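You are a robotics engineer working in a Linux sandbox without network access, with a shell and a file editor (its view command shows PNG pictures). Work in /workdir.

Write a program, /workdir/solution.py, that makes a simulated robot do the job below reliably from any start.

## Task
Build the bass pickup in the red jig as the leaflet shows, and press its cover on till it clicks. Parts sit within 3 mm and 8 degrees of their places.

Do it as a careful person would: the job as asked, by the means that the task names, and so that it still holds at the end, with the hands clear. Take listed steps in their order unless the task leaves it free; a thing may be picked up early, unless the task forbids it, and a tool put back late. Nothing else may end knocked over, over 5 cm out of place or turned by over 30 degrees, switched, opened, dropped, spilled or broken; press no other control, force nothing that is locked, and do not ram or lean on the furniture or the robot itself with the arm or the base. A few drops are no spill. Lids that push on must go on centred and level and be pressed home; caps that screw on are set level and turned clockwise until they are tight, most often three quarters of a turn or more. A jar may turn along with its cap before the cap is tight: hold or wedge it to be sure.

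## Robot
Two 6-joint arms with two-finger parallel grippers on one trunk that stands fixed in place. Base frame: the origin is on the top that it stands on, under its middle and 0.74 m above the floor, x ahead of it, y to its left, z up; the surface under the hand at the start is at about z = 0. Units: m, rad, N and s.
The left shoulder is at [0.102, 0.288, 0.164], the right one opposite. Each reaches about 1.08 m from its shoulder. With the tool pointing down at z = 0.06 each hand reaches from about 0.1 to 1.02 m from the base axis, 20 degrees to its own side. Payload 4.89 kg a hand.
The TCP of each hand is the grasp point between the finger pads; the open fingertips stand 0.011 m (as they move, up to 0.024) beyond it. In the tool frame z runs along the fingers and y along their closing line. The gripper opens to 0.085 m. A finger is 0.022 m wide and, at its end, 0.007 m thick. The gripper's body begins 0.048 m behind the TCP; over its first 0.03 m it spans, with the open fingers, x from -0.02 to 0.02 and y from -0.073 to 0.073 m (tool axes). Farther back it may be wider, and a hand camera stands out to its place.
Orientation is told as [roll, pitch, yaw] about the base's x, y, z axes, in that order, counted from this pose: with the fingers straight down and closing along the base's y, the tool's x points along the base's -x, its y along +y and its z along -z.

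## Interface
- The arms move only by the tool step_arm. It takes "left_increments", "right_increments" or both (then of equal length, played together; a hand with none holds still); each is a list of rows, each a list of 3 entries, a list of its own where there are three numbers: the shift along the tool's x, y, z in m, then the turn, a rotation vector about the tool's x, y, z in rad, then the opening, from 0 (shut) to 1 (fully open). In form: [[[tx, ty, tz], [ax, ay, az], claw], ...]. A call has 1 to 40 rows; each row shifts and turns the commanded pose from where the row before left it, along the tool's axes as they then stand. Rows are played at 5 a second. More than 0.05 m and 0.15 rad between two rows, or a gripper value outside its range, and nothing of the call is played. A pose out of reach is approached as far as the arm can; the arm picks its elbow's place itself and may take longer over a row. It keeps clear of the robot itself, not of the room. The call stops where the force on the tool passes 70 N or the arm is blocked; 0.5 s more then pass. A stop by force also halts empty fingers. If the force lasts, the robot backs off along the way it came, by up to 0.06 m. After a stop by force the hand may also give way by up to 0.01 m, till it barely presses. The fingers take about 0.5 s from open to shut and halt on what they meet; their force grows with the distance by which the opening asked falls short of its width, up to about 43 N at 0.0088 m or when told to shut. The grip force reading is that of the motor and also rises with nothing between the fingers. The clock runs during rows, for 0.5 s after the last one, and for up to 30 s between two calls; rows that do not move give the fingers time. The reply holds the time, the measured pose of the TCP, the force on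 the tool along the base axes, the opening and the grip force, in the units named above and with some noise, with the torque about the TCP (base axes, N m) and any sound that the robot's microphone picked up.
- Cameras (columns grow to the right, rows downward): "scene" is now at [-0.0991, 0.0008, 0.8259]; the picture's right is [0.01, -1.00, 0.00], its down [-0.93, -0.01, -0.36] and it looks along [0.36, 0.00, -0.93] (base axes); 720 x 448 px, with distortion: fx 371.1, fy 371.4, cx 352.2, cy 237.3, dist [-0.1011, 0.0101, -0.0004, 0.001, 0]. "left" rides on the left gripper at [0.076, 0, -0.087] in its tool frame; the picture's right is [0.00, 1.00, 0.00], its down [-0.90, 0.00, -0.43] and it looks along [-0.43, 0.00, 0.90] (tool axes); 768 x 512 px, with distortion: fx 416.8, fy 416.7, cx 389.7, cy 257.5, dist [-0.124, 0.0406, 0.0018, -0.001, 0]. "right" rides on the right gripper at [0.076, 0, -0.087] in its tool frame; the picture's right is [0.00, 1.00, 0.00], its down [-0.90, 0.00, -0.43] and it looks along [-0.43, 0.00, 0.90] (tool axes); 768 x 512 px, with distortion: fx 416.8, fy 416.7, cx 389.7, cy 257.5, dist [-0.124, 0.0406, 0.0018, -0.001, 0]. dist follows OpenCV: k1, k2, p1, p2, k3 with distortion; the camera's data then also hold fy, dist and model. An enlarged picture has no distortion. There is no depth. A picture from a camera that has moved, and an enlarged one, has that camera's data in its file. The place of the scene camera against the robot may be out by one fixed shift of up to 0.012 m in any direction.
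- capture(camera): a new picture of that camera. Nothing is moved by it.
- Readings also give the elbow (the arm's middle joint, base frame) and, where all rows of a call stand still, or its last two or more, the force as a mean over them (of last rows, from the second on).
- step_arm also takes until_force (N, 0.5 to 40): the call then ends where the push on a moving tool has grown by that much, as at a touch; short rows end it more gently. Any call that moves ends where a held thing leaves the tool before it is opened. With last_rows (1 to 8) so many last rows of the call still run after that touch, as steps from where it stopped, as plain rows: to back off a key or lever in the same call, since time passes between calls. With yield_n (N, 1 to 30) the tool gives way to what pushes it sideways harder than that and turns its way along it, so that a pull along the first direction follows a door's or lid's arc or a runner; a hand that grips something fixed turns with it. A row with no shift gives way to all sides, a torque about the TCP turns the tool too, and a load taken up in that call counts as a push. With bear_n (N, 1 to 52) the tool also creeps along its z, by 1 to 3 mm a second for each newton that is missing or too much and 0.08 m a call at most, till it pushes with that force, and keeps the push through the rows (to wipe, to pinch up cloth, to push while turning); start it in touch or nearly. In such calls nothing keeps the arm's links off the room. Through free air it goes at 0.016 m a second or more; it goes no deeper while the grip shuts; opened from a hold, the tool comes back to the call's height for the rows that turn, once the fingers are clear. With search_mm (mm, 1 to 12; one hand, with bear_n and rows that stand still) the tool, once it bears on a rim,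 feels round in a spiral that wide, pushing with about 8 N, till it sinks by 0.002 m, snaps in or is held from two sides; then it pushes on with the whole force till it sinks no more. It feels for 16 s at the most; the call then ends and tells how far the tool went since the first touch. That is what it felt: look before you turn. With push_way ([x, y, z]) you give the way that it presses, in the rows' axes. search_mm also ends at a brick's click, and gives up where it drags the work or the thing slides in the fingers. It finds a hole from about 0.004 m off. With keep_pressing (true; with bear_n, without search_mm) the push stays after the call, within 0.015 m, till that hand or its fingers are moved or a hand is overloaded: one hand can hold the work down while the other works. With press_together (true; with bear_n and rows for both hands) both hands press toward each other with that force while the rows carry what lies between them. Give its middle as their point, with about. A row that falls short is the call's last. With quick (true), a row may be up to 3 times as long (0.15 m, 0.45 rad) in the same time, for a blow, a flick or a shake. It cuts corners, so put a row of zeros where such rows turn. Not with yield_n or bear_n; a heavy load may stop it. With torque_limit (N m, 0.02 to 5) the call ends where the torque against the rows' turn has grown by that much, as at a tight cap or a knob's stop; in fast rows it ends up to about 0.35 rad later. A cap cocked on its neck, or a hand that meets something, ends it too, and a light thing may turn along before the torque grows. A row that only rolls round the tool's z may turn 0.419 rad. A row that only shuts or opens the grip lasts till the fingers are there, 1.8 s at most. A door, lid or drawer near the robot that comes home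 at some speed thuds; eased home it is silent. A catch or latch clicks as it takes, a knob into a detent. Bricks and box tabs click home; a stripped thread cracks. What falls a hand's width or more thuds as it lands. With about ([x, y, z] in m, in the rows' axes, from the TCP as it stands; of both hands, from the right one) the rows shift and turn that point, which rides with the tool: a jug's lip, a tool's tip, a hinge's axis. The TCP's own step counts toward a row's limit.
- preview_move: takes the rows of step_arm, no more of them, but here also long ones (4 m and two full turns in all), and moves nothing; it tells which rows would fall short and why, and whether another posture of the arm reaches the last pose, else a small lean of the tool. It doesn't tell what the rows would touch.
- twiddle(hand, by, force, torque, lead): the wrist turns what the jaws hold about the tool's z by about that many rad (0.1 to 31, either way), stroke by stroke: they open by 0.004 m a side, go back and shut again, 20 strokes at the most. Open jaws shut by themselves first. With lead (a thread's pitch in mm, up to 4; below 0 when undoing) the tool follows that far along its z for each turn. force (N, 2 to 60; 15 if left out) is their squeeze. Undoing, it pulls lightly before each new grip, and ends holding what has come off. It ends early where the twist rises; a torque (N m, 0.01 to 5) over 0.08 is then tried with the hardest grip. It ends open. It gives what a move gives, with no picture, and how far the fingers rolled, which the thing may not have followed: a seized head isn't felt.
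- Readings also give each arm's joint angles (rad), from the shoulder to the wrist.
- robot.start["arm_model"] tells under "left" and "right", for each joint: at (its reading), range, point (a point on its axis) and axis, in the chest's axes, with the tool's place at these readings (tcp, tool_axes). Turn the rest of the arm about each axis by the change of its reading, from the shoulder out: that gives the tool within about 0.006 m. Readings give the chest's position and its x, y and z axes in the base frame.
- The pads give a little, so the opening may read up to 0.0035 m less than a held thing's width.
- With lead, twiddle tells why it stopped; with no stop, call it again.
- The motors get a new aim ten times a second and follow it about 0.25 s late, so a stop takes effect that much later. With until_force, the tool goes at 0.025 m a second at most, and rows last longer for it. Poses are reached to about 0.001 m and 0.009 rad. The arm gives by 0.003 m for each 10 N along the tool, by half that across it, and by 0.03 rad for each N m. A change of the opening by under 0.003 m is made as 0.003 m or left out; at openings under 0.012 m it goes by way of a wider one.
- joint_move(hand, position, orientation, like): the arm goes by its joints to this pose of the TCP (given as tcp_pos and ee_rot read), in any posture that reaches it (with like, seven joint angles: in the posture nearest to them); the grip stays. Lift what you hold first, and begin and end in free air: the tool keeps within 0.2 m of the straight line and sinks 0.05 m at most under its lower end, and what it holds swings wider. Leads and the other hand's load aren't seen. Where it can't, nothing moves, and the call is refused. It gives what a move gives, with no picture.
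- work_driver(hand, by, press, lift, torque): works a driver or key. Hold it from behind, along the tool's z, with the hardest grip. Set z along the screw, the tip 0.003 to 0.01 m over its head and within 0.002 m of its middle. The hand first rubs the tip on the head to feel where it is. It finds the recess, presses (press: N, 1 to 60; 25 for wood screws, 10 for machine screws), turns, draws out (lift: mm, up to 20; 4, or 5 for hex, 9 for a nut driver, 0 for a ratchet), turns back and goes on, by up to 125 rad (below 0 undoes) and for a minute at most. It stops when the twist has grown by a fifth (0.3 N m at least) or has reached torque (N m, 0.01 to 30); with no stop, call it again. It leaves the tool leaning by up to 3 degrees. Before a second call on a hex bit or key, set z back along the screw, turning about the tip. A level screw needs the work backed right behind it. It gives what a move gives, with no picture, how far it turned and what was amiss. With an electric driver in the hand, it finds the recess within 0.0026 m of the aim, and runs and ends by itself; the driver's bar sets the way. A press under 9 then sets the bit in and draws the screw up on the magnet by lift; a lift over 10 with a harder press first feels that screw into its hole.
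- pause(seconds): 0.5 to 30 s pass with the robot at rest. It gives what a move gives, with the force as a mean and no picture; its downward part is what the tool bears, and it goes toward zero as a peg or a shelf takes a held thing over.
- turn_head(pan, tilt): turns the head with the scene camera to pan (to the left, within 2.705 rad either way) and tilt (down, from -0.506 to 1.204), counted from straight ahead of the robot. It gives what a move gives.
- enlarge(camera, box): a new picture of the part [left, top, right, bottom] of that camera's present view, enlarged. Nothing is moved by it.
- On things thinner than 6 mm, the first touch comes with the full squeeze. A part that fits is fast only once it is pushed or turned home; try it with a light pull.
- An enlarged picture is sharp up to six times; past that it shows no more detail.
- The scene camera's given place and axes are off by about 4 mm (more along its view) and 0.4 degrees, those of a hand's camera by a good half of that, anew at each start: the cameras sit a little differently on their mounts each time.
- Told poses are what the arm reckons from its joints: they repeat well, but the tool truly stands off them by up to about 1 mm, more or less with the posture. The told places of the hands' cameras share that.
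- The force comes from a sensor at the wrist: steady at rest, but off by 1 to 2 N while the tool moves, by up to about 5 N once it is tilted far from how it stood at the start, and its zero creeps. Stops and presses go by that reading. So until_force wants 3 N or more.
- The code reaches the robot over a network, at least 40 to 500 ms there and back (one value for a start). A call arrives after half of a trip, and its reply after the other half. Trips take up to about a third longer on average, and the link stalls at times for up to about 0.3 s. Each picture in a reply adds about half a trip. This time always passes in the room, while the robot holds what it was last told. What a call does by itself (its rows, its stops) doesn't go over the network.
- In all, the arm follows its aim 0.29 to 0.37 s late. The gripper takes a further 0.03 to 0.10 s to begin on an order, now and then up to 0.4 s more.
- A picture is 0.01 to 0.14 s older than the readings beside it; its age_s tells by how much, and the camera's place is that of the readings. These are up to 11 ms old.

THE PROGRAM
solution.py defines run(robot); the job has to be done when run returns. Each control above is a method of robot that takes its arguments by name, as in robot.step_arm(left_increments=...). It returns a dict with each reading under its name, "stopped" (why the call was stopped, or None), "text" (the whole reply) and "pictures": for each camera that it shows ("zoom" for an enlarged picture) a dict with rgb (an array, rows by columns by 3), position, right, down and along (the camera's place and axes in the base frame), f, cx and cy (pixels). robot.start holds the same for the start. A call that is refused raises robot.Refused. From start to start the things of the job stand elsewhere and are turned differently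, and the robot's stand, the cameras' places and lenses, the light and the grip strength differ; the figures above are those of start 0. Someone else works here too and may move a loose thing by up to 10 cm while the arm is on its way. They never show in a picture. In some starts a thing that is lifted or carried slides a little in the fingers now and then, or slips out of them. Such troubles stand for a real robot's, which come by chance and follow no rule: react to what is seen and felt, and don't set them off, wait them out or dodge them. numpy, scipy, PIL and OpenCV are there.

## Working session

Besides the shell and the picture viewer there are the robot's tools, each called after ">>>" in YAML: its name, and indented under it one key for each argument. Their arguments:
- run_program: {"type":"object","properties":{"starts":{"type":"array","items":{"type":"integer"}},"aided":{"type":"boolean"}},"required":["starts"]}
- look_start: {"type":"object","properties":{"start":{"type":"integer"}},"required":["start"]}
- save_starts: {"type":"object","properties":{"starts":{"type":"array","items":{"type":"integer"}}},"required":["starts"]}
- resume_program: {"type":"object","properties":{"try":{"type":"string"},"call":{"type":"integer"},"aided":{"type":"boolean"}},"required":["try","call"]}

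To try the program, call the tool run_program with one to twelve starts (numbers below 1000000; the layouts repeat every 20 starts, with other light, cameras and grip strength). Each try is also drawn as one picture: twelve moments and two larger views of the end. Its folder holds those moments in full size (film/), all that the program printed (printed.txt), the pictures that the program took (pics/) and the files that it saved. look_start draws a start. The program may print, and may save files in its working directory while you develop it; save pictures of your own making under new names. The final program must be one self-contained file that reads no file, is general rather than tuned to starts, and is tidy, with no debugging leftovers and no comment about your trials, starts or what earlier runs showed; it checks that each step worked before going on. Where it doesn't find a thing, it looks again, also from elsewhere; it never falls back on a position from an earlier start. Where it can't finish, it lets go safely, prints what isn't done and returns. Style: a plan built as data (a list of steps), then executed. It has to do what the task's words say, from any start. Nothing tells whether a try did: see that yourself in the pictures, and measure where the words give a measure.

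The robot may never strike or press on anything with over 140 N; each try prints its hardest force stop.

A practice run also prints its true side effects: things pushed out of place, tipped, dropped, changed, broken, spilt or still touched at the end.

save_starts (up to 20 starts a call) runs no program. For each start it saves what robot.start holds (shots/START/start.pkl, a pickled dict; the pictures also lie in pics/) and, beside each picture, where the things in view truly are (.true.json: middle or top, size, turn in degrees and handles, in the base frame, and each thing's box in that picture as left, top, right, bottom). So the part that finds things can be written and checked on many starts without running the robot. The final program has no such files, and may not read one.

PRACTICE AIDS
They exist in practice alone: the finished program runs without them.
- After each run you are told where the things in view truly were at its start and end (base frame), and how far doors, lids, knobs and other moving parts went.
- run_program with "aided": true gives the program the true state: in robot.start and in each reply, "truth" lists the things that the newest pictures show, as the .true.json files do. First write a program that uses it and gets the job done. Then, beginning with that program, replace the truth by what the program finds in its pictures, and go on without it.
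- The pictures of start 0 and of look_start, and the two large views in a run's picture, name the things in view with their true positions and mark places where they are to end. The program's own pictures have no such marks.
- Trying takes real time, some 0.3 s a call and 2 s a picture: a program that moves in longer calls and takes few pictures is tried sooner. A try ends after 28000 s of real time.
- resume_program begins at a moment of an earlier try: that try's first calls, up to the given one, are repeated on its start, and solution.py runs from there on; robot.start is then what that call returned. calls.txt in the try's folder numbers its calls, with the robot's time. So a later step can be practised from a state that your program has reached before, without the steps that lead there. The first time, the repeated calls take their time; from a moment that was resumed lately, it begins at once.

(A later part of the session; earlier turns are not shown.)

```bash
cd /workdir; cat src/a_geometry.py src/b_shapes.py
```

```text
"""Builds the bass pickup in the red jig, as the leaflet shows, and presses its cover on.

The hand cameras find the jig and the parts by fitting edge models of them. Each grasp and each
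path is checked against a model of the bench, and each step is checked by touch and by sight.
Lengths are in mm, angles in rad, and a pose is a 4 x 4 matrix.
"""
import itertools
from contextlib import suppress
from dataclasses import dataclass, field
from functools import lru_cache, partial

import cv2
import numpy as np
from scipy import fft
from scipy.optimize import least_squares
from scipy.spatial import ConvexHull
from scipy.spatial.transform import Rotation


class Setback(Exception):
    """An attempt has failed; the step may be tried again."""


# ---------------------------------------------------------------- geometry

def frame(x=0.0, y=0.0, z=0.0, yaw=0.0, pitch=0.0, roll=0.0):
    pose = np.eye(4)
    pose[:3, :3] = Rotation.from_euler("ZYX", [yaw, pitch, roll]).as_matrix()
    pose[:3, 3] = x, y, z
    return pose


def twisted(twist):
    """The pose given by a shift and a rotation vector."""
    pose = np.eye(4)
    pose[:3, :3] = Rotation.from_rotvec(twist[3:]).as_matrix()
    pose[:3, 3] = twist[:3]
    return pose


def twist_of(pose):
    return np.r_[pose[:3, 3], Rotation.from_matrix(pose[:3, :3]).as_rotvec()]


def inverse(pose):
    return np.linalg.inv(pose)


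def carried(pose, points):
    return np.asarray(points, float) @ pose[:3, :3].T + pose[:3, 3]


def shifted(pose, shift):
    moved = pose.copy()
    moved[:3, 3] += shift
    return moved


def raised(pose, height):
    return shifted(pose, (0, 0, height))


def yaw_of(pose):
    return np.arctan2(pose[1, 0], pose[0, 0])


def tilt_of(pose):
    return np.arccos(np.clip(abs(pose[2, 2]), 0, 1))


def levelled(pose):
    return frame(*pose[:3, 3], yaw=yaw_of(pose))


def distance(a, b):
    return np.linalg.norm(a[:3, 3] - b[:3, 3])


def nearest_of(poses, pose):
    """Of poses at one place, the one that is turned most like this one."""
    return max(poses, key=lambda other: np.trace(other[:3, :3].T @ pose[:3, :3]))


def unit(vectors):
    return vectors / np.maximum(np.linalg.norm(vectors, axis=-1, keepdims=True), 1e-9)


def around(centre, radius):
    """Eight points in turn on a level circle."""
    angles = np.arange(8) * np.pi / 4
    return centre + radius * np.c_[np.cos(angles), np.sin(angles), 0 * angles]


def line_between(a, b, step, turn=0.13):
    """Poses on the straight way from a to b, without a."""
    twist = twist_of(inverse(a) @ b)
    count = int(np.ceil(max(np.linalg.norm(twist[:3]) / step, np.linalg.norm(twist[3:]) / turn, 1)))
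    return [a @ twisted(twist * k / count) for k in range(1, count + 1)]


@dataclass(eq=False)
class Solid:
    """A block about the origin of its pose; its upright edges may be rounded."""
    pose: np.ndarray
    half: np.ndarray
    corner: float = 0.0

    def moved(self, pose):
        return Solid(pose @ self.pose, self.half, self.corner)

    def distance_to(self, points):
        out = np.abs((points - self.pose[:3, 3]) @ self.pose[:3, :3]) - self.half
        x, y, z = out[..., 0] + self.corner, out[..., 1] + self.corner, out[..., 2]
        flat = np.hypot(np.maximum(x, 0), np.maximum(y, 0)) + np.minimum(np.maximum(x, y), 0) - self.corner
        return np.hypot(np.maximum(flat, 0), np.maximum(z, 0)) + np.minimum(np.maximum(flat, z), 0)

    def hides(self, eye, points):
        """Tells for each point whether the block lies between it and the eye."""
        start = (eye - self.pose[:3, 3]) @ self.pose[:3, :3]
        way = (points - eye) @ self.pose[:3, :3] + 1e-9
        a, b = (-self.half - start) / way, (self.half - start) / way
        enters, leaves = np.minimum(a, b).max(-1), np.maximum(a, b).min(-1)
        return (enters < leaves) & (enters < 0.99) & (leaves > 0)

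    def skin(self, spacing):
        """Points on the surface, as balls of no radius."""
        axes = [np.linspace(-h, h, int(np.ceil(2 * h / spacing)) + 1) for h in self.half]
        points = np.stack(np.meshgrid(*axes), -1).reshape(-1, 3)
        points = points[(np.abs(points) > self.half - 1e-6).any(1)]
        core = np.clip(points[:, :2], self.corner - self.half[:2], self.half[:2] - self.corner)
        beyond = points[:, :2] - core
        points[:, :2] = core + unit(beyond) * np.minimum(np.linalg.norm(beyond, axis=1), self.corner)[:, None]
        return np.c_[carried(self.pose, points), np.zeros(len(points))]


def block(xs, ys, zs, corner=0.0):
    low, high = np.sort(np.array([xs, ys, zs], float)).T
    return Solid(frame(*(low + high) / 2), (high - low) / 2, corner)


def strut(a, b, width, thickness):
    """A block from point a to point b of the y-z plane."""
    (ya, za), (yb, zb) = a, b
    pose = frame(0, (ya + yb) / 2, (za + zb) / 2, roll=np.arctan2(zb - za, yb - ya))
    return Solid(pose, np.array([width, np.hypot(yb - ya, zb - za) + thickness, thickness]) / 2)


def clearance(balls, solids, enough=40.0):
    """The least distance between the balls (x, y, z, radius) and the solids."""
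    balls = balls.reshape(-1, 4)
    low, high = (balls[:, :3] - balls[:, 3:]).min(0), (balls[:, :3] + balls[:, 3:]).max(0)
    least = enough
    for solid in solids:
        span = np.abs(solid.pose[:3, :3]) @ solid.half + max(least, 0)
        if (solid.pose[:3, 3] + span > low).all() and (solid.pose[:3, 3] - span < high).all():
            least = min(least, (solid.distance_to(balls[:, :3]) - balls[:, 3]).min())
    return least


# ---------------------------------------------------------------- what the things look like

def rim(half, corner, z, slopes, at=(0, 0), weight=1.0, spacing=2.5, bevel=0.0):
    """Edge points round a rounded rectangle: place, tangent, the normals of both faces, weight, bevel.

    The slopes tell in degrees how far those normals point upward.
    """
    angles = (np.arange(257) + 0.5) * np.pi / 128
    outward = np.c_[np.cos(angles), np.sin(angles)]
    line = np.sign(outward) * (np.array(half[:2]) - corner) + corner * outward + at
    run = np.r_[0, np.cumsum(np.linalg.norm(np.diff(line, axis=0), axis=1))]
    count = max(4 * round(run[-1] / spacing / 4), 12)
    x, y, angle = (np.interp((np.arange(count) + 0.5) * run[-1] / count, run, v) for v in (*line.T, angles))
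    cos, sin, one = np.cos(angle), np.sin(angle), np.ones(count)
    faces = [np.c_[cos * np.cos(s), sin * np.cos(s), one * np.sin(s)] for s in np.radians(slopes)]
    end_bonus = 0.6 * (half[0] / half[1] - 1) * cos ** 8
    return np.c_[x, y, z * one, -sin, cos, 0 * one, faces[0], faces[1], weight * (1 + end_bonus), bevel * one]


def ring(radius, z, slopes=(90, 90), at=(0, 0), weight=1.0, spacing=2.0, bevel=0.0):
    return rim((radius, radius), radius, z, slopes, at, weight, spacing, bevel)


@dataclass(eq=False)
class Shape:
    """A kind of thing, about the middle of its body, with x along its length.

    Posts are upright round rods, given as x, y, radius, foot and top.
    """
    name: str
    half: np.ndarray
    corner: float
    rims: np.ndarray
    solids: list
    posts: tuple = ()

    @property
    def is_round(self):
        return self.half[0] == self.corner

    def edges(self, eye):
        """Places, tangents and weights of the edges that face an eye given in the shape's frame."""
        places, tangents, one, other, weights, bevels = np.split(self.rims, [3, 6, 9, 12, 13], axis=1)
        a, b = ((unit(eye - places) * face).sum(1, keepdims=True) for face in (one, other))
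        crest = unit(np.where(a * b > 0, one + other, np.abs(b) * one + np.abs(a) * other))
        edges = [np.c_[places + bevels * (crest - one - other), tangents, weights][np.maximum(a, b)[:, 0] > 0.08]]
        for x, y, radius, foot, top in self.posts:
            out_x, out_y = unit(eye[:2] - (x, y)) * radius
            edges.append([(x - out_y * side, y + out_x * side, z, 0, 0, 1, 0.7)
                          for side in (-1, 1) for z in np.linspace(foot, top, 13)])
        edges = np.vstack(edges)
        return edges[:, :3], edges[:, 3:6], edges[:, 6]


def prism(name, size, corner, bevel, holes=(), marks=(), extras=(), posts=(), foot_weight=0.3):
    half = np.array(size) / 2
    spacing = max(half[0] / 15, 2.0)
    rims = [rim(half, corner, half[2], (90, 0), spacing=spacing, bevel=bevel),
            rim(half, corner, -half[2], (-90, 0), weight=foot_weight, spacing=spacing, bevel=bevel),
            *(ring(radius, half[2], at=(x, y)) for x, y, radius in holes), *marks]
    return Shape(name, half, corner, np.vstack(rims), [Solid(np.eye(4), half, corner), *extras], posts)


PINS = [(x, y) for x in (-40, 40) for y in (-12, 12)]
POLE_XS = (-28.5, -9.5, 9.5, 28.5)
RECESS = 2.4

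JIG = prism("jig", (139.0, 89.2, 14), 7, 0, foot_weight=0,
            marks=[rim((49, 28), 1, 7, (90, 90), weight=0.5, spacing=4.5)])
PLATE = prism("baseplate", (96, 54, 2.5), 3, 0.6, posts=[(x, y, 1.5, 3, 18) for x, y in PINS],
              marks=[ring(radius, z, slopes, pin, 0.5) for pin in PINS for radius, z, slopes in ((0.8, 19.25, (90, 45)), (1.5, 18.55, (45, 0)))],
              extras=[*(block((x - 1.5, x + 1.5), (y - 1.5, y + 1.5), (1.25, 19.25), 1.5) for x, y in PINS),
                      *(block((-23, 23), (y - 0.6, y + 0.6), (1.25, 2.25)) for y in (-7.8, 7.8))])
PLATE_PINS = Shape("baseplate's pins", PLATE.half, PLATE.corner, PLATE.rims[PLATE.rims[:, 2] > 5], PLATE.solids, PLATE.posts)
SPACER = prism("spacer", (46, 10, 6), 1, 0.2, holes=[(x, 0, 2.05) for x in (-12, 12)])
BAR = prism("alnico bar", (68, 13, 6), 1, 0.6)
COIL = prism("coil", (90, 23, 12), 11.5, 0.3, holes=[(x, 0, 5.2) for x in POLE_XS] + [(x, 0, 2.0) for x in (-40, 40)])
COVER = prism("cover", (96, 54, 22), 4, 0.5, holes=[(x, y, 5.5) for x in POLE_XS for y in (-12, 12)])
POLE = Shape("pole piece", np.array([4.75, 4.75, 11]), 4.75,
             np.vstack([ring(radius, side * z, side * np.array(slopes), spacing=1.0) for side in (-1, 1)
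                        for radius, z, slopes in ((3.75, 11, (90, 45)), (4.75, 10, (45, 0)))]),
             [Solid(np.eye(4), np.array([4.75, 4.75, 11]), 4.75)], [(0, 0, 4.75, -9, 9)])
ON_EDGE = {shape: prism(shape.name, 2 * shape.half[[0, 2, 1]], 0.5, 0.4) for shape in (SPACER, BAR)}
LEAFLET = prism("leaflet", (420, 302, 2), 1, 0, foot_weight=0)
LEAFLET_LEAN = frame(0, -76, 134, roll=-np.radians(60))
```

```bash
cd /workdir; cat src/c_vision.py
```

```text
# ---------------------------------------------------------------- seeing

class View:
    """An enlarged picture of a hand camera, and what stands in front of its lens."""

    def __init__(self, picture, offset, lens_error, blinds):
        self.told = frame(*np.multiply(picture["position"], 1000) + offset)
        self.told[:3, :3] = Rotation.from_matrix(np.c_[picture["right"], picture["down"], picture["along"]]).as_matrix()
        self.pose, self.blinds = self.told @ lens_error, blinds
        self.focal, self.centre = picture["f"], np.array([picture["cx"], picture["cy"]])
        self.image = np.sqrt(np.asarray(picture["rgb"], np.float32)[..., :3] + 8)
        self.noise = np.median(np.linalg.norm(self.blurred(0.7) - self.blurred(2.8), axis=2))

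    @lru_cache(maxsize=12)
    def blurred(self, pixels):
        return cv2.GaussianBlur(self.image, (0, 0), pixels)

    @property
    def eye(self):
        return self.pose[:3, 3]

    def pixels(self, points):
        seen = (points - self.eye) @ self.pose[:3, :3]
        return seen[..., :2] / np.maximum(seen[..., 2:], 1.0) * self.focal + self.centre

    def scale(self, point):
        """Pixels per mm at a point."""
        return self.focal / max((point - self.eye) @ self.pose[:3, 2], 1.0)

    def shows(self, points, hiders=()):
        pixels = self.pixels(points)
        shown = (pixels > 4).all(-1) & (pixels < np.array(self.image.shape[1::-1]) - 5).all(-1)
        for solid in (*self.blinds, *hiders):
            shown &= ~solid.hides(self.eye, points)
        return shown

    def colours(self, points, blur):
        """The colours on a two-way array of points, blurred by so many mm."""
        octaves = np.clip(np.log2(blur * self.scale(points.reshape(-1, 3).mean(0)) / 0.7), 0, 4)
        return cv2.remap(self.blurred(0.7 * 2 ** (round(2 * octaves) / 2)), self.pixels(points).astype(np.float32), None,
                         cv2.INTER_LINEAR, borderMode=cv2.BORDER_REPLICATE)


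@dataclass
class Edges:
    """Model edge points, and the offsets and strengths of the picture's edges across each."""
    points: np.ndarray
    normals: np.ndarray
    weights: np.ndarray
    offsets: np.ndarray
    strengths: np.ndarray

    def support(self, shifts, width):
        return self.strengths * np.exp(-0.5 * ((shifts[..., None] - self.offsets) / width) ** 2)

    def nearest(self, shifts, width):
        """The offset of the edge that suits each shifted point best, and how well it does."""
        support = self.support(shifts, width)
        return self.offsets[np.arange(len(shifts)), support.argmax(1)], support.max(1)


def edges_in(view, shape, pose, reach, hiders):
    points, tangents, weights = shape.edges(carried(inverse(pose), view.eye))
    points, tangents = carried(pose, points), tangents @ pose[:3, :3].T
    normals = np.cross(unit(points - view.eye), tangents)
    usable = view.shows(points, hiders) & (np.linalg.norm(normals, axis=1) > 0.25) & (weights > 0)
    if not usable.any():
        return np.zeros((0, 3)), np.zeros((0, 3)), np.zeros(0), np.zeros((0, 4)), np.zeros((0, 4))
    points, tangents, normals = points[usable], tangents[usable], unit(normals[usable])
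    step = max(0.5 / view.scale(pose[:3, 3]), 0.08, reach / 40)
    across = step * np.arange(-int(reach / step) - 3, int(reach / step) + 4)
    lines = points[:, None] + normals[:, None] * across[:, None]
    aside = tangents[:, None] * 3 * step
    grid = np.concatenate([lines - aside, lines, lines + aside])
    fine, soft = (view.colours(grid, blur * step).reshape(3, len(points), -1, 3) for blur in (1.4, 7))

    def rise(strips):
        profile = strips.mean(0)
        return np.linalg.norm(profile[:, 3:] - profile[:, :-3] + profile[:, 2:-1] - profile[:, 1:-2], axis=2)

    slope = np.minimum(rise(fine), 1.25 * rise(fine - soft))
    slant = np.linalg.norm(fine[2] - soft[2] - fine[0] + soft[0], axis=2)[:, 2:-3]
    before, peak, after = slope[:, :-2], slope[:, 1:-1], slope[:, 2:]
    contrast = np.maximum(peak - 0.5 * slant, 0) * ((peak >= before) & (peak > after))
    faint = 0.1 + 3 * view.noise * min(1.0, 0.8 / (step * view.scale(pose[:3, 3])))
    strengths = contrast ** 2 / (contrast ** 2 + faint ** 2) * (0.6 + 0.4 * contrast / (contrast.max(1, keepdims=True) + 1e-6))
    offsets = across[2:-3] + step * (0.5 + 0.5 * (before - after) / np.minimum(before - 2 * peak + after, -1e-6))
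    best = np.argsort(-strengths, axis=1)[:, :4]
    return points, normals, weights[usable], np.take_along_axis(offsets, best, 1), np.take_along_axis(strengths, best, 1)


def edges_of(views, shape, pose, reach, hiders=()):
    return Edges(*map(np.concatenate, zip(*(edges_in(view, shape, pose, reach, hiders) for view in views))))


@dataclass
class Match:
    """Where a shape fits, and the share of its visible edges that the pictures bear out."""
    pose: np.ndarray
    score: float


def best_guess(edges, levers, spread, width):
    """A broad random search for the twist that lays the most model points on edges."""
    dice = np.random.default_rng(0)
    mean, root = np.zeros(6), np.diag(spread)
    for blur in np.geomspace(max(width, 0.3 * np.abs(levers * spread).sum(1).mean()), width, 9):
        twists = mean + dice.standard_normal((260, 6)) @ root.T
        twists[0] = mean
        merit = edges.support(twists @ levers.T, blur).max(2) @ edges.weights / edges.weights.sum()
        elite = twists[np.argsort(0.006 * ((twists / spread) ** 2).sum(1) - merit)[:26]]
        mean, root = elite.mean(0), np.linalg.cholesky(1.2 * np.cov(elite.T) + np.diag(0.01 * spread) ** 2)
    return mean


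def fit(shape, guess, views, spread, hiders=(), axes=np.eye(3)):
    """Lays a shape's edges on the pictures. The spread tells how far the guess may be out,
    along and about the given axes."""
    spread, twist = np.array(spread, float), np.zeros(6)
    grain = max(0.2, 0.75 / np.mean([view.scale(guess[:3, 3]) for view in views]))
    first_reach = np.clip(2.5 * spread[:3].max() + 1.5 * spread[3:].max() * shape.half.max(), 5 * grain, 14)

    def posed():
        pose = shifted(guess, axes @ twist[:3])
        pose[:3, :3] = Rotation.from_rotvec(axes @ twist[3:]).as_matrix() @ guess[:3, :3]
        return pose

    for stage, reach in enumerate((first_reach, 8 * grain, 4 * grain)):
        pose = posed()
        edges = edges_of(views, shape, pose, reach, hiders)
        if edges.weights.sum() < 10:
            return Match(guess, 0.0)
        levers = np.c_[edges.normals @ axes, np.cross(edges.points - pose[:3, 3], edges.normals) @ axes]
        step = best_guess(edges, levers, spread, 1.5 * grain) if stage == 0 else np.zeros(6)
        for _ in range(5):
            offsets, support = edges.nearest(levers @ step, grain * (1.0 if stage == 2 else 1.5))
            trust = support * edges.weights * 6 * len(views) / (edges.weights.sum() * grain ** 2 / 4)
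            step = np.linalg.solve(levers.T * trust @ levers + np.diag(spread ** -2.0),
                                   levers.T * trust @ offsets - twist / spread ** 2)
        twist += step
    return Match(posed(), edges.nearest(levers @ step, 1.3 * grain)[1] @ edges.weights / edges.weights.sum())


def lens_error_from(views, poses):
    """How a camera sits off its told place, and where a level thing is that was fitted in each view."""
    sightings = [(view.told, inverse(view.pose) @ pose) for view, pose in zip(views, poses)]

    def misfit(unknown):
        error, pose = twisted(unknown[:6]), frame(*unknown[6:])
        gaps = [twist_of(inverse(pose) @ told @ error @ seen) / (0.25, 0.25, 0.4, 0.006, 0.006, 0.002)
                for told, seen in sightings]
        return np.concatenate(gaps + [unknown[:6] / (1.5, 1.5, 1.5, 0.003, 0.003, 0.003)])

    start = np.r_[np.zeros(6), poses[0][:3, 3], yaw_of(poses[0])]
    solved = least_squares(misfit, start, x_scale=[1, 1, 1, 0.01, 0.01, 0.01, 1, 1, 1, 0.01]).x
    return twisted(solved[:6]), frame(*solved[6:])


def edge_field(fine, soft, faint):
    """The directions of the sharp edges in a picture, as doubled angles of length up to one."""
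    plain, crisp = (cv2.Sobel(image, cv2.CV_32F, 1, 0) + 1j * cv2.Sobel(image, cv2.CV_32F, 0, 1) for image in (fine, fine - soft))
    energy = (np.abs(crisp) ** 2).sum(2) + 1e-9
    strength = np.minimum(energy, (np.abs(plain) ** 2).sum(2))
    return (crisp ** 2).sum(2) / energy * strength / (strength + faint ** 2)


def plan_of(view, centre, span, pitch):
    """Points on a level square about the centre, and the edge field there."""
    run = 4 * pitch * np.ceil(span / pitch / 4)
    run = np.arange(-run, run - pitch / 2, pitch)
    points = centre + np.stack([*np.meshgrid(run, run), np.zeros((len(run), len(run)))], -1)
    shown = cv2.erode(np.kron(view.shows(points[::4, ::4]), np.ones((4, 4), np.uint8)), np.ones((5, 5)))
    return points, shown * edge_field(view.colours(points, 0.5 * pitch), view.colours(points, 3 * pitch), 0.3 + 6 * view.noise)


def sweep(view, shape, upright, centre, span, pitch, least):
    """Poses, best first, at which the outline of a shape from above shows near the centre.

    The shape stands as in the pose upright, turned by any angle.
    """
    places, tangents, weights = shape.edges(carried(inverse(upright), (0.01, 0, 1e4)))
    places, tangents = carried(upright, places), tangents @ upright[:3, :3].T
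    flat = np.abs(tangents[:, 2]) < 0.8
    spots, turns, weights = places[flat, :2] @ (1, 1j), tangents[flat, :2] @ (1, 1j), weights[flat]
    radius, top = np.abs(spots).max(), np.median(places[flat, 2])
    points, field = plan_of(view, centre + (0, 0, top), span + radius + 2, pitch)
    size = fft.next_fast_len(len(points))
    spectrum = fft.fft2(field.astype(np.complex64), (size, size))
    stands_round = shape.is_round and tilt_of(upright) < 0.1
    yaws = np.linspace(0, np.pi, 1 if stands_round else int(2.2 * radius / pitch), endpoint=False)
    best, best_yaw = np.zeros(field.shape), np.zeros(field.shape)
    for yaw in yaws:
        cells = np.round(spots * np.exp(1j * yaw) / pitch)
        stencil = np.zeros((size, size), np.complex64)
        np.add.at(stencil, (cells.imag.astype(int), cells.real.astype(int)),
                  -weights * (turns / np.abs(turns) * np.exp(1j * yaw)) ** 2 / weights.sum())
        merit = fft.ifft2(spectrum * np.conj(fft.fft2(stencil))).real[:len(points), :len(points)]
        best, best_yaw = np.maximum(best, merit), np.where(merit > best, yaw, best_yaw)
    best[np.abs(points[..., :2] - centre[:2]).max(2) > span] = 0
    peaks = (best > least) & (best >= cv2.dilate(best, np.ones((int(8 / pitch) + 1,) * 2)))
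    order = np.argsort(-best[peaks])
    return [Match(frame(x, y, centre[2], yaw) @ upright, merit)
            for (x, y, _), yaw, merit in zip(points[peaks][order], best_yaw[peaks][order], best[peaks][order])]


def leaflet_in(views, expected):
    """Where the foot of the leaflet is; it is sought widely round the expected pose."""
    places, tangents, _ = LEAFLET.edges(np.array([0, 0, 1e4]))
    ends = carried(LEAFLET_LEAN, np.stack([places, places + tangents]))
    feet = np.array(list(itertools.product(range(-70, 71, 5), range(-150, 151, 6), (0,)))) + expected[:3, 3] * (1, 1, 0)
    fields = [np.pad(edge_field(view.blurred(2.0), view.blurred(11.2), 1.2), 1) for view in views]
    trials = []
    for yaw in yaw_of(expected) + np.arange(-0.26, 0.27, 0.02):
        points, merits = carried(frame(yaw=yaw), ends) + feet[:, None, None], np.zeros(len(feet))
        for view, edges in zip(views, fields):
            pixels = view.pixels(points)
            columns, rows = np.clip(pixels[:, 0] + 1.5, 0, np.array(edges.shape[::-1]) - 1).astype(int).transpose(2, 0, 1)
            merits -= (edges[rows, columns] * (unit(pixels[:, 1] - pixels[:, 0]) @ (1, -1j)) ** 2).real.mean(1)
        trials += [(merit, *foot, yaw) for merit, foot in zip(merits, feet)]
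    guesses = [frame(*place) for _, *place in sorted(trials, reverse=True)[:12]]
    best = max((fit(LEAFLET, guess @ LEAFLET_LEAN, views, (3, 3, 1, 0.002, 0.002, 0.01)) for guess in guesses),
               key=lambda match: match.score)
    return Match(levelled(best.pose @ inverse(LEAFLET_LEAN)), best.score)
```

```bash
cd /workdir; cat src/d_robot.py src/e_arm.py src/f_bench.py
```

```text
# ---------------------------------------------------------------- the robot's shape and joints

DOWN = np.diag([-1.0, 1.0, -1.0, 1.0])
LENS = twisted([75.8, 0, -87.1, 0, 0, 0]) @ frame(pitch=-0.445) @ frame(yaw=np.pi / 2)
FULL_GAP, PAD_GIVE = 85.2, 3.8
SHOULDER = np.array([60.0, -420.0, 164.0])
UPPER_ARM, FOREARM, SIDESTEP, WRIST, HAND = 425.0, 392.0, 134.0, 100.0, 242.0
JOINT_LOW = np.array([-2.9, -1.6, 0.15, -1.1, 0.3, -2.95])
JOINT_HIGH = np.array([2.9, 1.9, 2.775, 4.7, 2.85, 2.95])
HAND_BALLS = np.array([(0, -22, -68, 22), (0, 22, -68, 22), (0, 0, -95, 42), (0, 0, -125, 40), (55, 0, -112, 14), (82, 0, -100, 25)])
BASE_BALLS = np.array([(60, -420, z, radius) for z, radius in ((30, 75), (70, 65), (110, 60), (164, 60))])
MAST = [block((-48, 48), (-48, 48), (0, 70), 48), block((-100, 72), (-34, 34), (60, 122), 15),
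        Solid(frame(-85, 0, 470, pitch=-0.2), np.array([24.0, 24.0, 380.0]), 24)]


def finger_reach(gap):
    """How far the fingertips stand beyond the TCP."""
    return np.sqrt(57.15 ** 2 - (gap / 2 - 5) ** 2) - 33.0


@lru_cache(maxsize=None)
def fingers(gap):
    """The pads, backs and links of both fingers, in the tool frame."""
    tip, inner = finger_reach(gap), gap / 2
    swing = np.arcsin(37.6 / 57.15) - np.arcsin((inner - 5) / 57.15)
    knuckle, crank = (inner + 8, tip - 45), (30.6 + 32 * np.cos(swing - 0.13), -84.5 + 32 * np.sin(swing - 0.13))
    solids = []
    for side in (-1, 1):
        def at(y, z):
            return side * y, z
        solids += [block((-11, 11), (side * inner, side * (inner + back)), (tip - start, tip - end))
                   for back, start, end in ((7.5, 0, 10), (11, 10, 19), (15, 19, 45))]
        solids += [strut(at(*knuckle), at(12.7, -78), 39, 13),
                   strut(at(inner + 25, tip - 51), at(*crank), 28, 14),
                   strut(at(*knuckle), at(inner + 25, tip - 51), 28, 14)]
    return solids


@lru_cache(maxsize=None)
def finger_balls(gap):
    return np.vstack([solid.skin(5.5 if solid.half[0] < 12 else 14) for solid in fingers(gap)])


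def mirrored(poses, side):
    """The left arm is the mirror image of the right one."""
    flip = np.array([1.0, -side, 1.0, 1.0])
    return poses * flip[:, None] * flip


def arm_axes(heading):
    zero = np.zeros_like(heading)
    return np.stack([np.cos(heading), np.sin(heading), zero], -1), np.stack([-np.sin(heading), np.cos(heading), zero], -1)


def joints_for(poses, side):
    """Joint angles, elbow up, for an array of tool poses; NaN where there are none."""
    poses = mirrored(np.asarray(poses).reshape(-1, 4, 4), side)
    along = poses[:, :3, 2]
    wrist = poses[:, :3, 3] - HAND * along - SHOULDER
    with np.errstate(invalid="ignore"):
        heading = np.arctan2(wrist[:, 1], wrist[:, 0]) - np.arcsin(SIDESTEP / np.hypot(wrist[:, 0], wrist[:, 1]))
        ahead, aside = arm_axes(heading)
        link = unit(np.cross(along, aside))
        out, up = ((wrist - WRIST * link) * ahead).sum(1), (wrist - WRIST * link)[:, 2]
        elbow = np.arccos((out ** 2 + up ** 2 - UPPER_ARM ** 2 - FOREARM ** 2) / (2 * UPPER_ARM * FOREARM))
    lift = np.arctan2(out, up) - np.arctan2(FOREARM * np.sin(elbow), UPPER_ARM + FOREARM * np.cos(elbow))
    nod = lift + elbow + np.arctan2(link[:, 2], (link * ahead).sum(1))
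    lean = np.arccos(np.clip((along * aside).sum(1), -1, 1))
    roll = np.arctan2((link * poses[:, :3, 1]).sum(1), -(link * poses[:, :3, 0]).sum(1))
    return np.stack([heading, lift, elbow, nod, lean, roll], 1)


def posture(joints, side):
    """The tool poses at these joint angles, and balls that cover the arm from shoulder to flange."""
    heading, lift, elbow, nod, lean, roll = joints.T
    ahead, aside = arm_axes(heading)

    def pointing(angle):
        return ahead * np.sin(angle)[:, None] + np.outer(np.cos(angle), [0, 0, 1])

    bend = SHOULDER + UPPER_ARM * pointing(lift)
    end = bend + FOREARM * pointing(lift + elbow)
    link = pointing(lift + elbow - nod + np.pi / 2)
    wrist = end + SIDESTEP * aside + WRIST * link
    along = aside * np.cos(lean)[:, None] + np.cross(aside, link) * np.sin(lean)[:, None]
    across = np.cross(link, along) * np.sin(roll)[:, None] - link * np.cos(roll)[:, None]
    poses = np.tile(np.eye(4), (len(joints), 1, 1))
    poses[:, :3] = np.stack([across, np.cross(along, across), along, wrist + HAND * along], 2)
    limbs = [(SHOULDER + 40 * aside, SHOULDER + 158 * aside, 60, 5),
             (SHOULDER + 138 * aside, bend + 138 * aside, 52, 12),
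             (bend + 27 * aside, bend + 147 * aside, 56, 4),
             (bend + 7 * aside, end + 7 * aside, 40, 12),
             (end - 13 * aside, end + SIDESTEP * aside, 42, 6),
             (wrist - 110 * link, wrist + 10 * link, 42, 5),
             (wrist - 20 * along, wrist + 90 * along, 42, 5)]
    balls = np.stack([np.c_[a + (b - a) * k, np.full(len(joints), radius)]
                      for a, b, radius, count in limbs for k in np.linspace(0, 1, count)], 1)
    return mirrored(poses, side), balls * [1, -side, 1, 1]


def ball_gap(a, b):
    return (np.linalg.norm(a[:, :, None, :3] - b[:, None, :, :3], axis=3) - a[:, :, None, 3] - b[:, None, :, 3]).min((1, 2))


def placed_balls(poses, balls):
    centres = np.einsum("nij,kj->nki", poses[:, :3, :3], balls[:, :3]) + poses[:, None, :3, 3]
    return np.concatenate([centres, np.broadcast_to(balls[:, 3:], centres.shape[:2] + (1,))], 2)


def arm_balls(poses, side, gap):
    """For each tool pose, balls round the arm from its base to its fingers; None if it cannot take them all."""
    joints = joints_for(poses, side)
    if not ((joints > JOINT_LOW) & (joints < JOINT_HIGH)).all():
        return None
    limbs = posture(joints, side)[1]
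    base = np.tile(BASE_BALLS * (1, -side, 1, 1), (len(joints), 1, 1))
    hand = placed_balls(poses, np.vstack([HAND_BALLS, finger_balls(gap)[::20]]))
    root, forearm, wrist = np.concatenate([base, limbs[:, :17]], 1), limbs[:, 21:33], limbs[:, 33:]
    if min(ball_gap(hand, root).min() - 28, ball_gap(wrist, root).min() - 40, ball_gap(hand, forearm).min() - 22) < 0:
        return None
    return np.concatenate([base, limbs, hand[:, :len(HAND_BALLS)]], 1)


# ---------------------------------------------------------------- driving an arm

TOUCH_GIVE = 0.5


class Arm:
    """One arm: its readings, the pose that it was last told to take, and its camera."""

    def __init__(self, robot, name):
        self.robot, self.name, self.side = robot, name, 1 if name == "left" else -1
        self.optics = robot.start["pictures"][name]
        self.offset, self.lens_error = np.zeros(3), np.eye(4)
        self.heard_click, self.barred = False, []
        self.read(robot.start)
        self.aim, self.width, self.load = self.pose, FULL_GAP, None

    def read(self, reply):
        roll, pitch, yaw = reply[f"{self.name}_ee_rot"]
        self.pose = frame(*np.multiply(reply[f"{self.name}_tcp_pos"], 1000) + self.offset, yaw, pitch, roll) @ DOWN
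        self.gap = 1000 * reply[f"{self.name}_finger_gap"]
        self.stopped, self.time = reply.get("stopped"), reply["time_s"]
        self.heard_click |= any(sound in reply.get("text", "") for sound in ("click", "snap"))

    def shift_origin(self, shift):
        """Makes the arm's readings agree with the model of the bench."""
        self.offset, self.pose, self.aim = self.offset + shift, shifted(self.pose, shift), shifted(self.aim, shift)

    def increments(self, poses):
        steps = [twist_of(inverse(a) @ b) for a, b in zip([self.aim, *poses], poses)]
        rows = [[(step[:3] / 1000).tolist(), step[3:].tolist(), min(self.width / FULL_GAP, 1.0)] for step in steps]
        return {f"{self.name}_increments": rows}

    def can_play(self, poses):
        """Asks the robot whether it reaches all of these poses."""
        sample = [poses[k] for k in np.unique(np.linspace(0, len(poses) - 1, 36).round().astype(int))]
        try:
            return "fall short" not in self.robot.preview_move(**self.increments(sample))["text"]
        except self.robot.Refused:
            return False

    def is_barred_from(self, pose):
        """Tells whether no way was found to a pose close to this one."""
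        gaps = (twist_of(inverse(pose) @ other) for other in self.barred)
        return any(np.linalg.norm(gap[:3]) < 20 and np.linalg.norm(gap[3:]) < 0.12 for gap in gaps)

    def play(self, poses, **options):
        """Goes through the poses; tells whether it came to the last one."""
        for first in range(0, len(poses), 40):
            batch = poses[first:first + 40]
            try:
                self.read(self.robot.step_arm(**self.increments(batch), **options))
            except self.robot.Refused as refusal:
                raise Setback(f"the {self.name} arm refuses a move: {refusal}") from refusal
            miss = twist_of(inverse(batch[-1]) @ self.pose)
            if self.stopped or "bear_n" in options or np.linalg.norm(miss[:3]) > 4 or np.linalg.norm(miss[3:]) > 0.04:
                self.aim = self.pose
                return False
            self.aim = batch[-1] @ twisted(miss * (0.5, 0.5, 0.5, 0.2, 0.2, 0.2) * (not options))
        return True

    def move(self, pose, step=20):
        return self.play([*line_between(self.aim, pose, step), pose])

    def feel(self, pose, force=4, step=5):
        """Goes slowly toward the pose; tells whether it touched something on the way."""
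        return not self.play(line_between(self.aim, pose, step), until_force=force)

    def bear_down(self, force, radius):
        """Pushes straight down, while it goes once round a small circle and twists to and fro."""
        centre = frame(*self.aim[:3, 3])
        circle = [centre @ frame(*shift, yaw=0.01 * radius * twist) @ inverse(centre) @ self.aim
                  for shift, twist in zip(around(np.zeros(3), radius), itertools.cycle((1, 0, -1, 0)))]
        self.play([self.aim] * 5 + circle + [self.aim] * 5, bear_n=force, push_way=(-self.aim[2, :3]).tolist())

    def height_above(self, pose):
        """How far above a pose the tool stands, where it bears lightly on something."""
        return self.pose[2, 3] + TOUCH_GIVE - pose[2, 3]

    def rise(self, height):
        return self.move(raised(self.aim, height), 8)

    def has_load(self):
        return self.load is not None and self.gap > self.load.width - PAD_GIVE

    def check_load(self):
        if self.load is not None and not self.has_load():
            raise Setback(f"the {self.load.part.shape.name} slipped out")

    def held_part(self):
        return Part(self.load.part.shape, self.pose @ self.load.pose)

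    def grip(self, width):
        self.width = float(np.clip(width, 0, FULL_GAP))
        self.play([self.aim] * 3)

    def photograph(self, points):
        """An enlarged picture that takes in the points."""
        optics = self.optics
        height, width = np.shape(optics["rgb"])[:2]
        seen = carried(inverse(self.pose @ LENS), points)
        slopes = np.clip(seen[:, :2] / np.maximum(seen[:, 2:], 1), -1.2, 1.2)
        squares, (k1, k2) = (slopes ** 2).sum(1, keepdims=True), optics.get("dist", (0, 0))[:2]
        pixels = slopes * (1 + k1 * squares + k2 * squares ** 2) * optics["f"] + (optics["cx"], optics["cy"])
        low, high = np.clip([pixels.min(0) - 10, pixels.max(0) + 10], 0, (width, height))
        size = np.array([width, height]) * max(((high - low) / (width, height)).max(), 1 / 5)
        corner = np.clip((low + high - size) / 2, 0, (width, height) - size)
        reply = self.robot.enlarge(camera=self.name, box=[int(v) for v in (*corner, *(corner + size))])
        blinds = [Solid(self.pose @ solid.pose, solid.half + 1.2) for solid in fingers(round(self.gap))]
        return View(reply["pictures"]["zoom"], self.offset, self.lens_error, blinds)


# ---------------------------------------------------------------- the model of the bench

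UP = np.array([0.0, 0.0, 1.0])
JIG_HEIGHT, BOARD_TOP = 16.0, 9.0
TABLE = block((-2000, 2000), (-2000, 2000), (-500, 0))
ALL_LOW_THINGS = TABLE.moved(frame(z=38))
RACK_HOLES = [(x, y, -7) for x in (-235, -195, -155, -115) for y in (33, 85)]
FIXTURES = [block((-260, 260), (-115, 115), (-30, -7), 8),
            *(block((-250, -100), (y - 13, y + 13), (-7, 2)) for y in (33, 85)),
            *(block((x - 4, x + 4), (-13, 23), (-7, 1)) for x in (145, 205)),
            *(block((x - 4, x + 4), (86, 94), (-7, 1)) for x in (88, 132)),
            *(block((x - 3, x + 3), (71, 105), (-7, 1)) for x in (180, 225))]
LEAFLET_UNSEEN = block((360, 760), (-290, 460), (0, 275))
LEAFLET_BODY = block((-214, 214), (-156, 156), (-130, 2)).moved(LEAFLET_LEAN)


@dataclass(eq=False)
class Part:
    """A part, and how well it showed. A studied one has been seen from several sides where it lies."""
    shape: Shape
    pose: np.ndarray
    score: float = 1.0
    seated: bool = False
    studied: bool = False

    def solids(self):
        return [solid.moved(self.pose) for solid in self.shape.solids]


@dataclass(eq=False)
class Load:
    """A part in a hand, its pose in the tool frame, and its width between the fingers."""
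    part: Part
    pose: np.ndarray
    width: float

    def balls(self):
        return np.vstack([solid.moved(self.pose).skin(7) for solid in self.part.shape.solids])


@dataclass(eq=False)
class Bench:
    """Where the jig, the board with its holders, the leaflet and the parts are.

    The board's frame is that of the jig when it was first seen. Tried are the places reached for in the present step.
    """
    jig: np.ndarray = None
    board: np.ndarray = None
    leaflet: np.ndarray = None
    parts: list = field(default_factory=list)
    tried: list = field(default_factory=list)

    def fixtures(self):
        if self.jig is None:
            return [TABLE.moved(frame(z=70))]
        return [TABLE, JIG.solids[0].moved(self.jig), *(solid.moved(self.board) for solid in FIXTURES)]

    def move_jig(self, pose):
        """Moves the jig, and what is seated in it, to this place and heading."""
        pose = frame(*pose[:2, 3], JIG_HEIGHT, yaw_of(pose))
        for part in self.seated():
            part.pose = pose @ inverse(self.jig) @ part.pose
        self.jig, self.board = pose, pose if self.board is None else self.board

    def tall_things(self):
        return [*MAST, LEAFLET_UNSEEN if self.leaflet is None else LEAFLET_BODY.moved(self.leaflet)]

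    def obstacles(self, *but):
        """All that is in the way; a faint find among the many edges on the jig does not count."""
        parts = self.seated() + [part for part in self.loose() if part.score > 0.55 or not self.is_on_jig(part)]
        return [*self.fixtures(), *self.tall_things(), *(solid for part in parts if part not in but for solid in part.solids())]

    def loose(self, shape=None):
        return [part for part in self.parts if not part.seated and shape in (None, part.shape)]

    def seated(self):
        return [part for part in self.parts if part.seated]

    def note_try(self, part):
        self.tried.append(part.pose[:2, 3].copy())

    def tries(self, part):
        return sum(np.linalg.norm(place - part.pose[:2, 3]) < 6 for place in self.tried)

    def is_on_jig(self, part):
        return JIG.solids[0].distance_to(carried(inverse(self.jig), part.pose[:3, 3]) * (1, 1, 0)) < 0

    def ground(self, points):
        """The height of the table, fixture or seated part under each point."""
        heights = np.zeros(len(points))
        for solid in self.fixtures() + [solid for part in self.seated() for solid in part.solids()]:
            under = solid.distance_to(np.c_[points[:, :2], np.full(len(points), solid.pose[2, 3])]) < 0
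            heights[under] = np.maximum(heights[under], solid.pose[2, 3] + solid.half[2])
        return heights

    def rests(self, shape, pose):
        """The poses in which a part may rest about here, level or tipped over an edge."""
        if shape.is_round:
            return self.pole_rests(pose)
        top = carried(pose, (0, 0, shape.half[2]))
        foot = frame(*top[:2], 0, yaw_of(pose))
        spots = shape.solids[0].skin(1.5)[:, :3]
        spots = spots[spots[:, 2] < 0.01 - shape.half[2]]
        spots[:, 2] = self.ground(carried(foot, spots))
        facets = ConvexHull(np.vstack([spots, spots * (1, 1, 0) - UP])).equations
        planes = -facets[facets[:, 2] > 0.6][:, [0, 1, 3]] / facets[facets[:, 2] > 0.6][:, 2:3]
        chosen = [planes[(planes @ (x, y, 1)).argmin()] for x, y in ((0, 0), (5, 0), (-5, 0), (0, 4), (0, -4))]
        poses = [foot @ frame(z=c, pitch=-np.arctan(a), roll=np.arctan(b)) @ frame(z=shape.half[2])
                 for a, b, c in dict.fromkeys(tuple(plane.round(2)) for plane in chosen)]
        return [shifted(rest, (top - carried(rest, (0, 0, shape.half[2]))) * (1, 1, 0)) for rest in poses]

    def pole_rests(self, pose):
        x, y, _ = pose[:3, 3]
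        if tilt_of(pose) < 0.8:
            holes = [carried(self.board, RACK_HOLES), *(carried(part.pose, [(along, 0, -12) for along in POLE_XS])
                                                        for part in self.seated() if part.shape is COIL)]
            floors = [z for *centre, z in np.vstack(holes) if np.hypot(*np.subtract(centre, (x, y))) < 3]
            floors += [*self.ground(pose[None, :3, 3]), *(z for z in self.ground(around(pose[:3, 3], 4)) if z <= BOARD_TOP)]
            return [frame(x, y, z + POLE.half[2]) for z in dict.fromkeys(np.round(floors, 1))]
        heights = self.ground(carried(pose, [(0, side, end) for side in (-1.5, 1.5) for end in (-7, 7)]))
        lying = frame(x, y, heights.max() + POLE.corner, np.arctan2(pose[1, 2], pose[0, 2]), np.pi / 2)
        return [lying] if np.ptp(heights) < 1 else []
```

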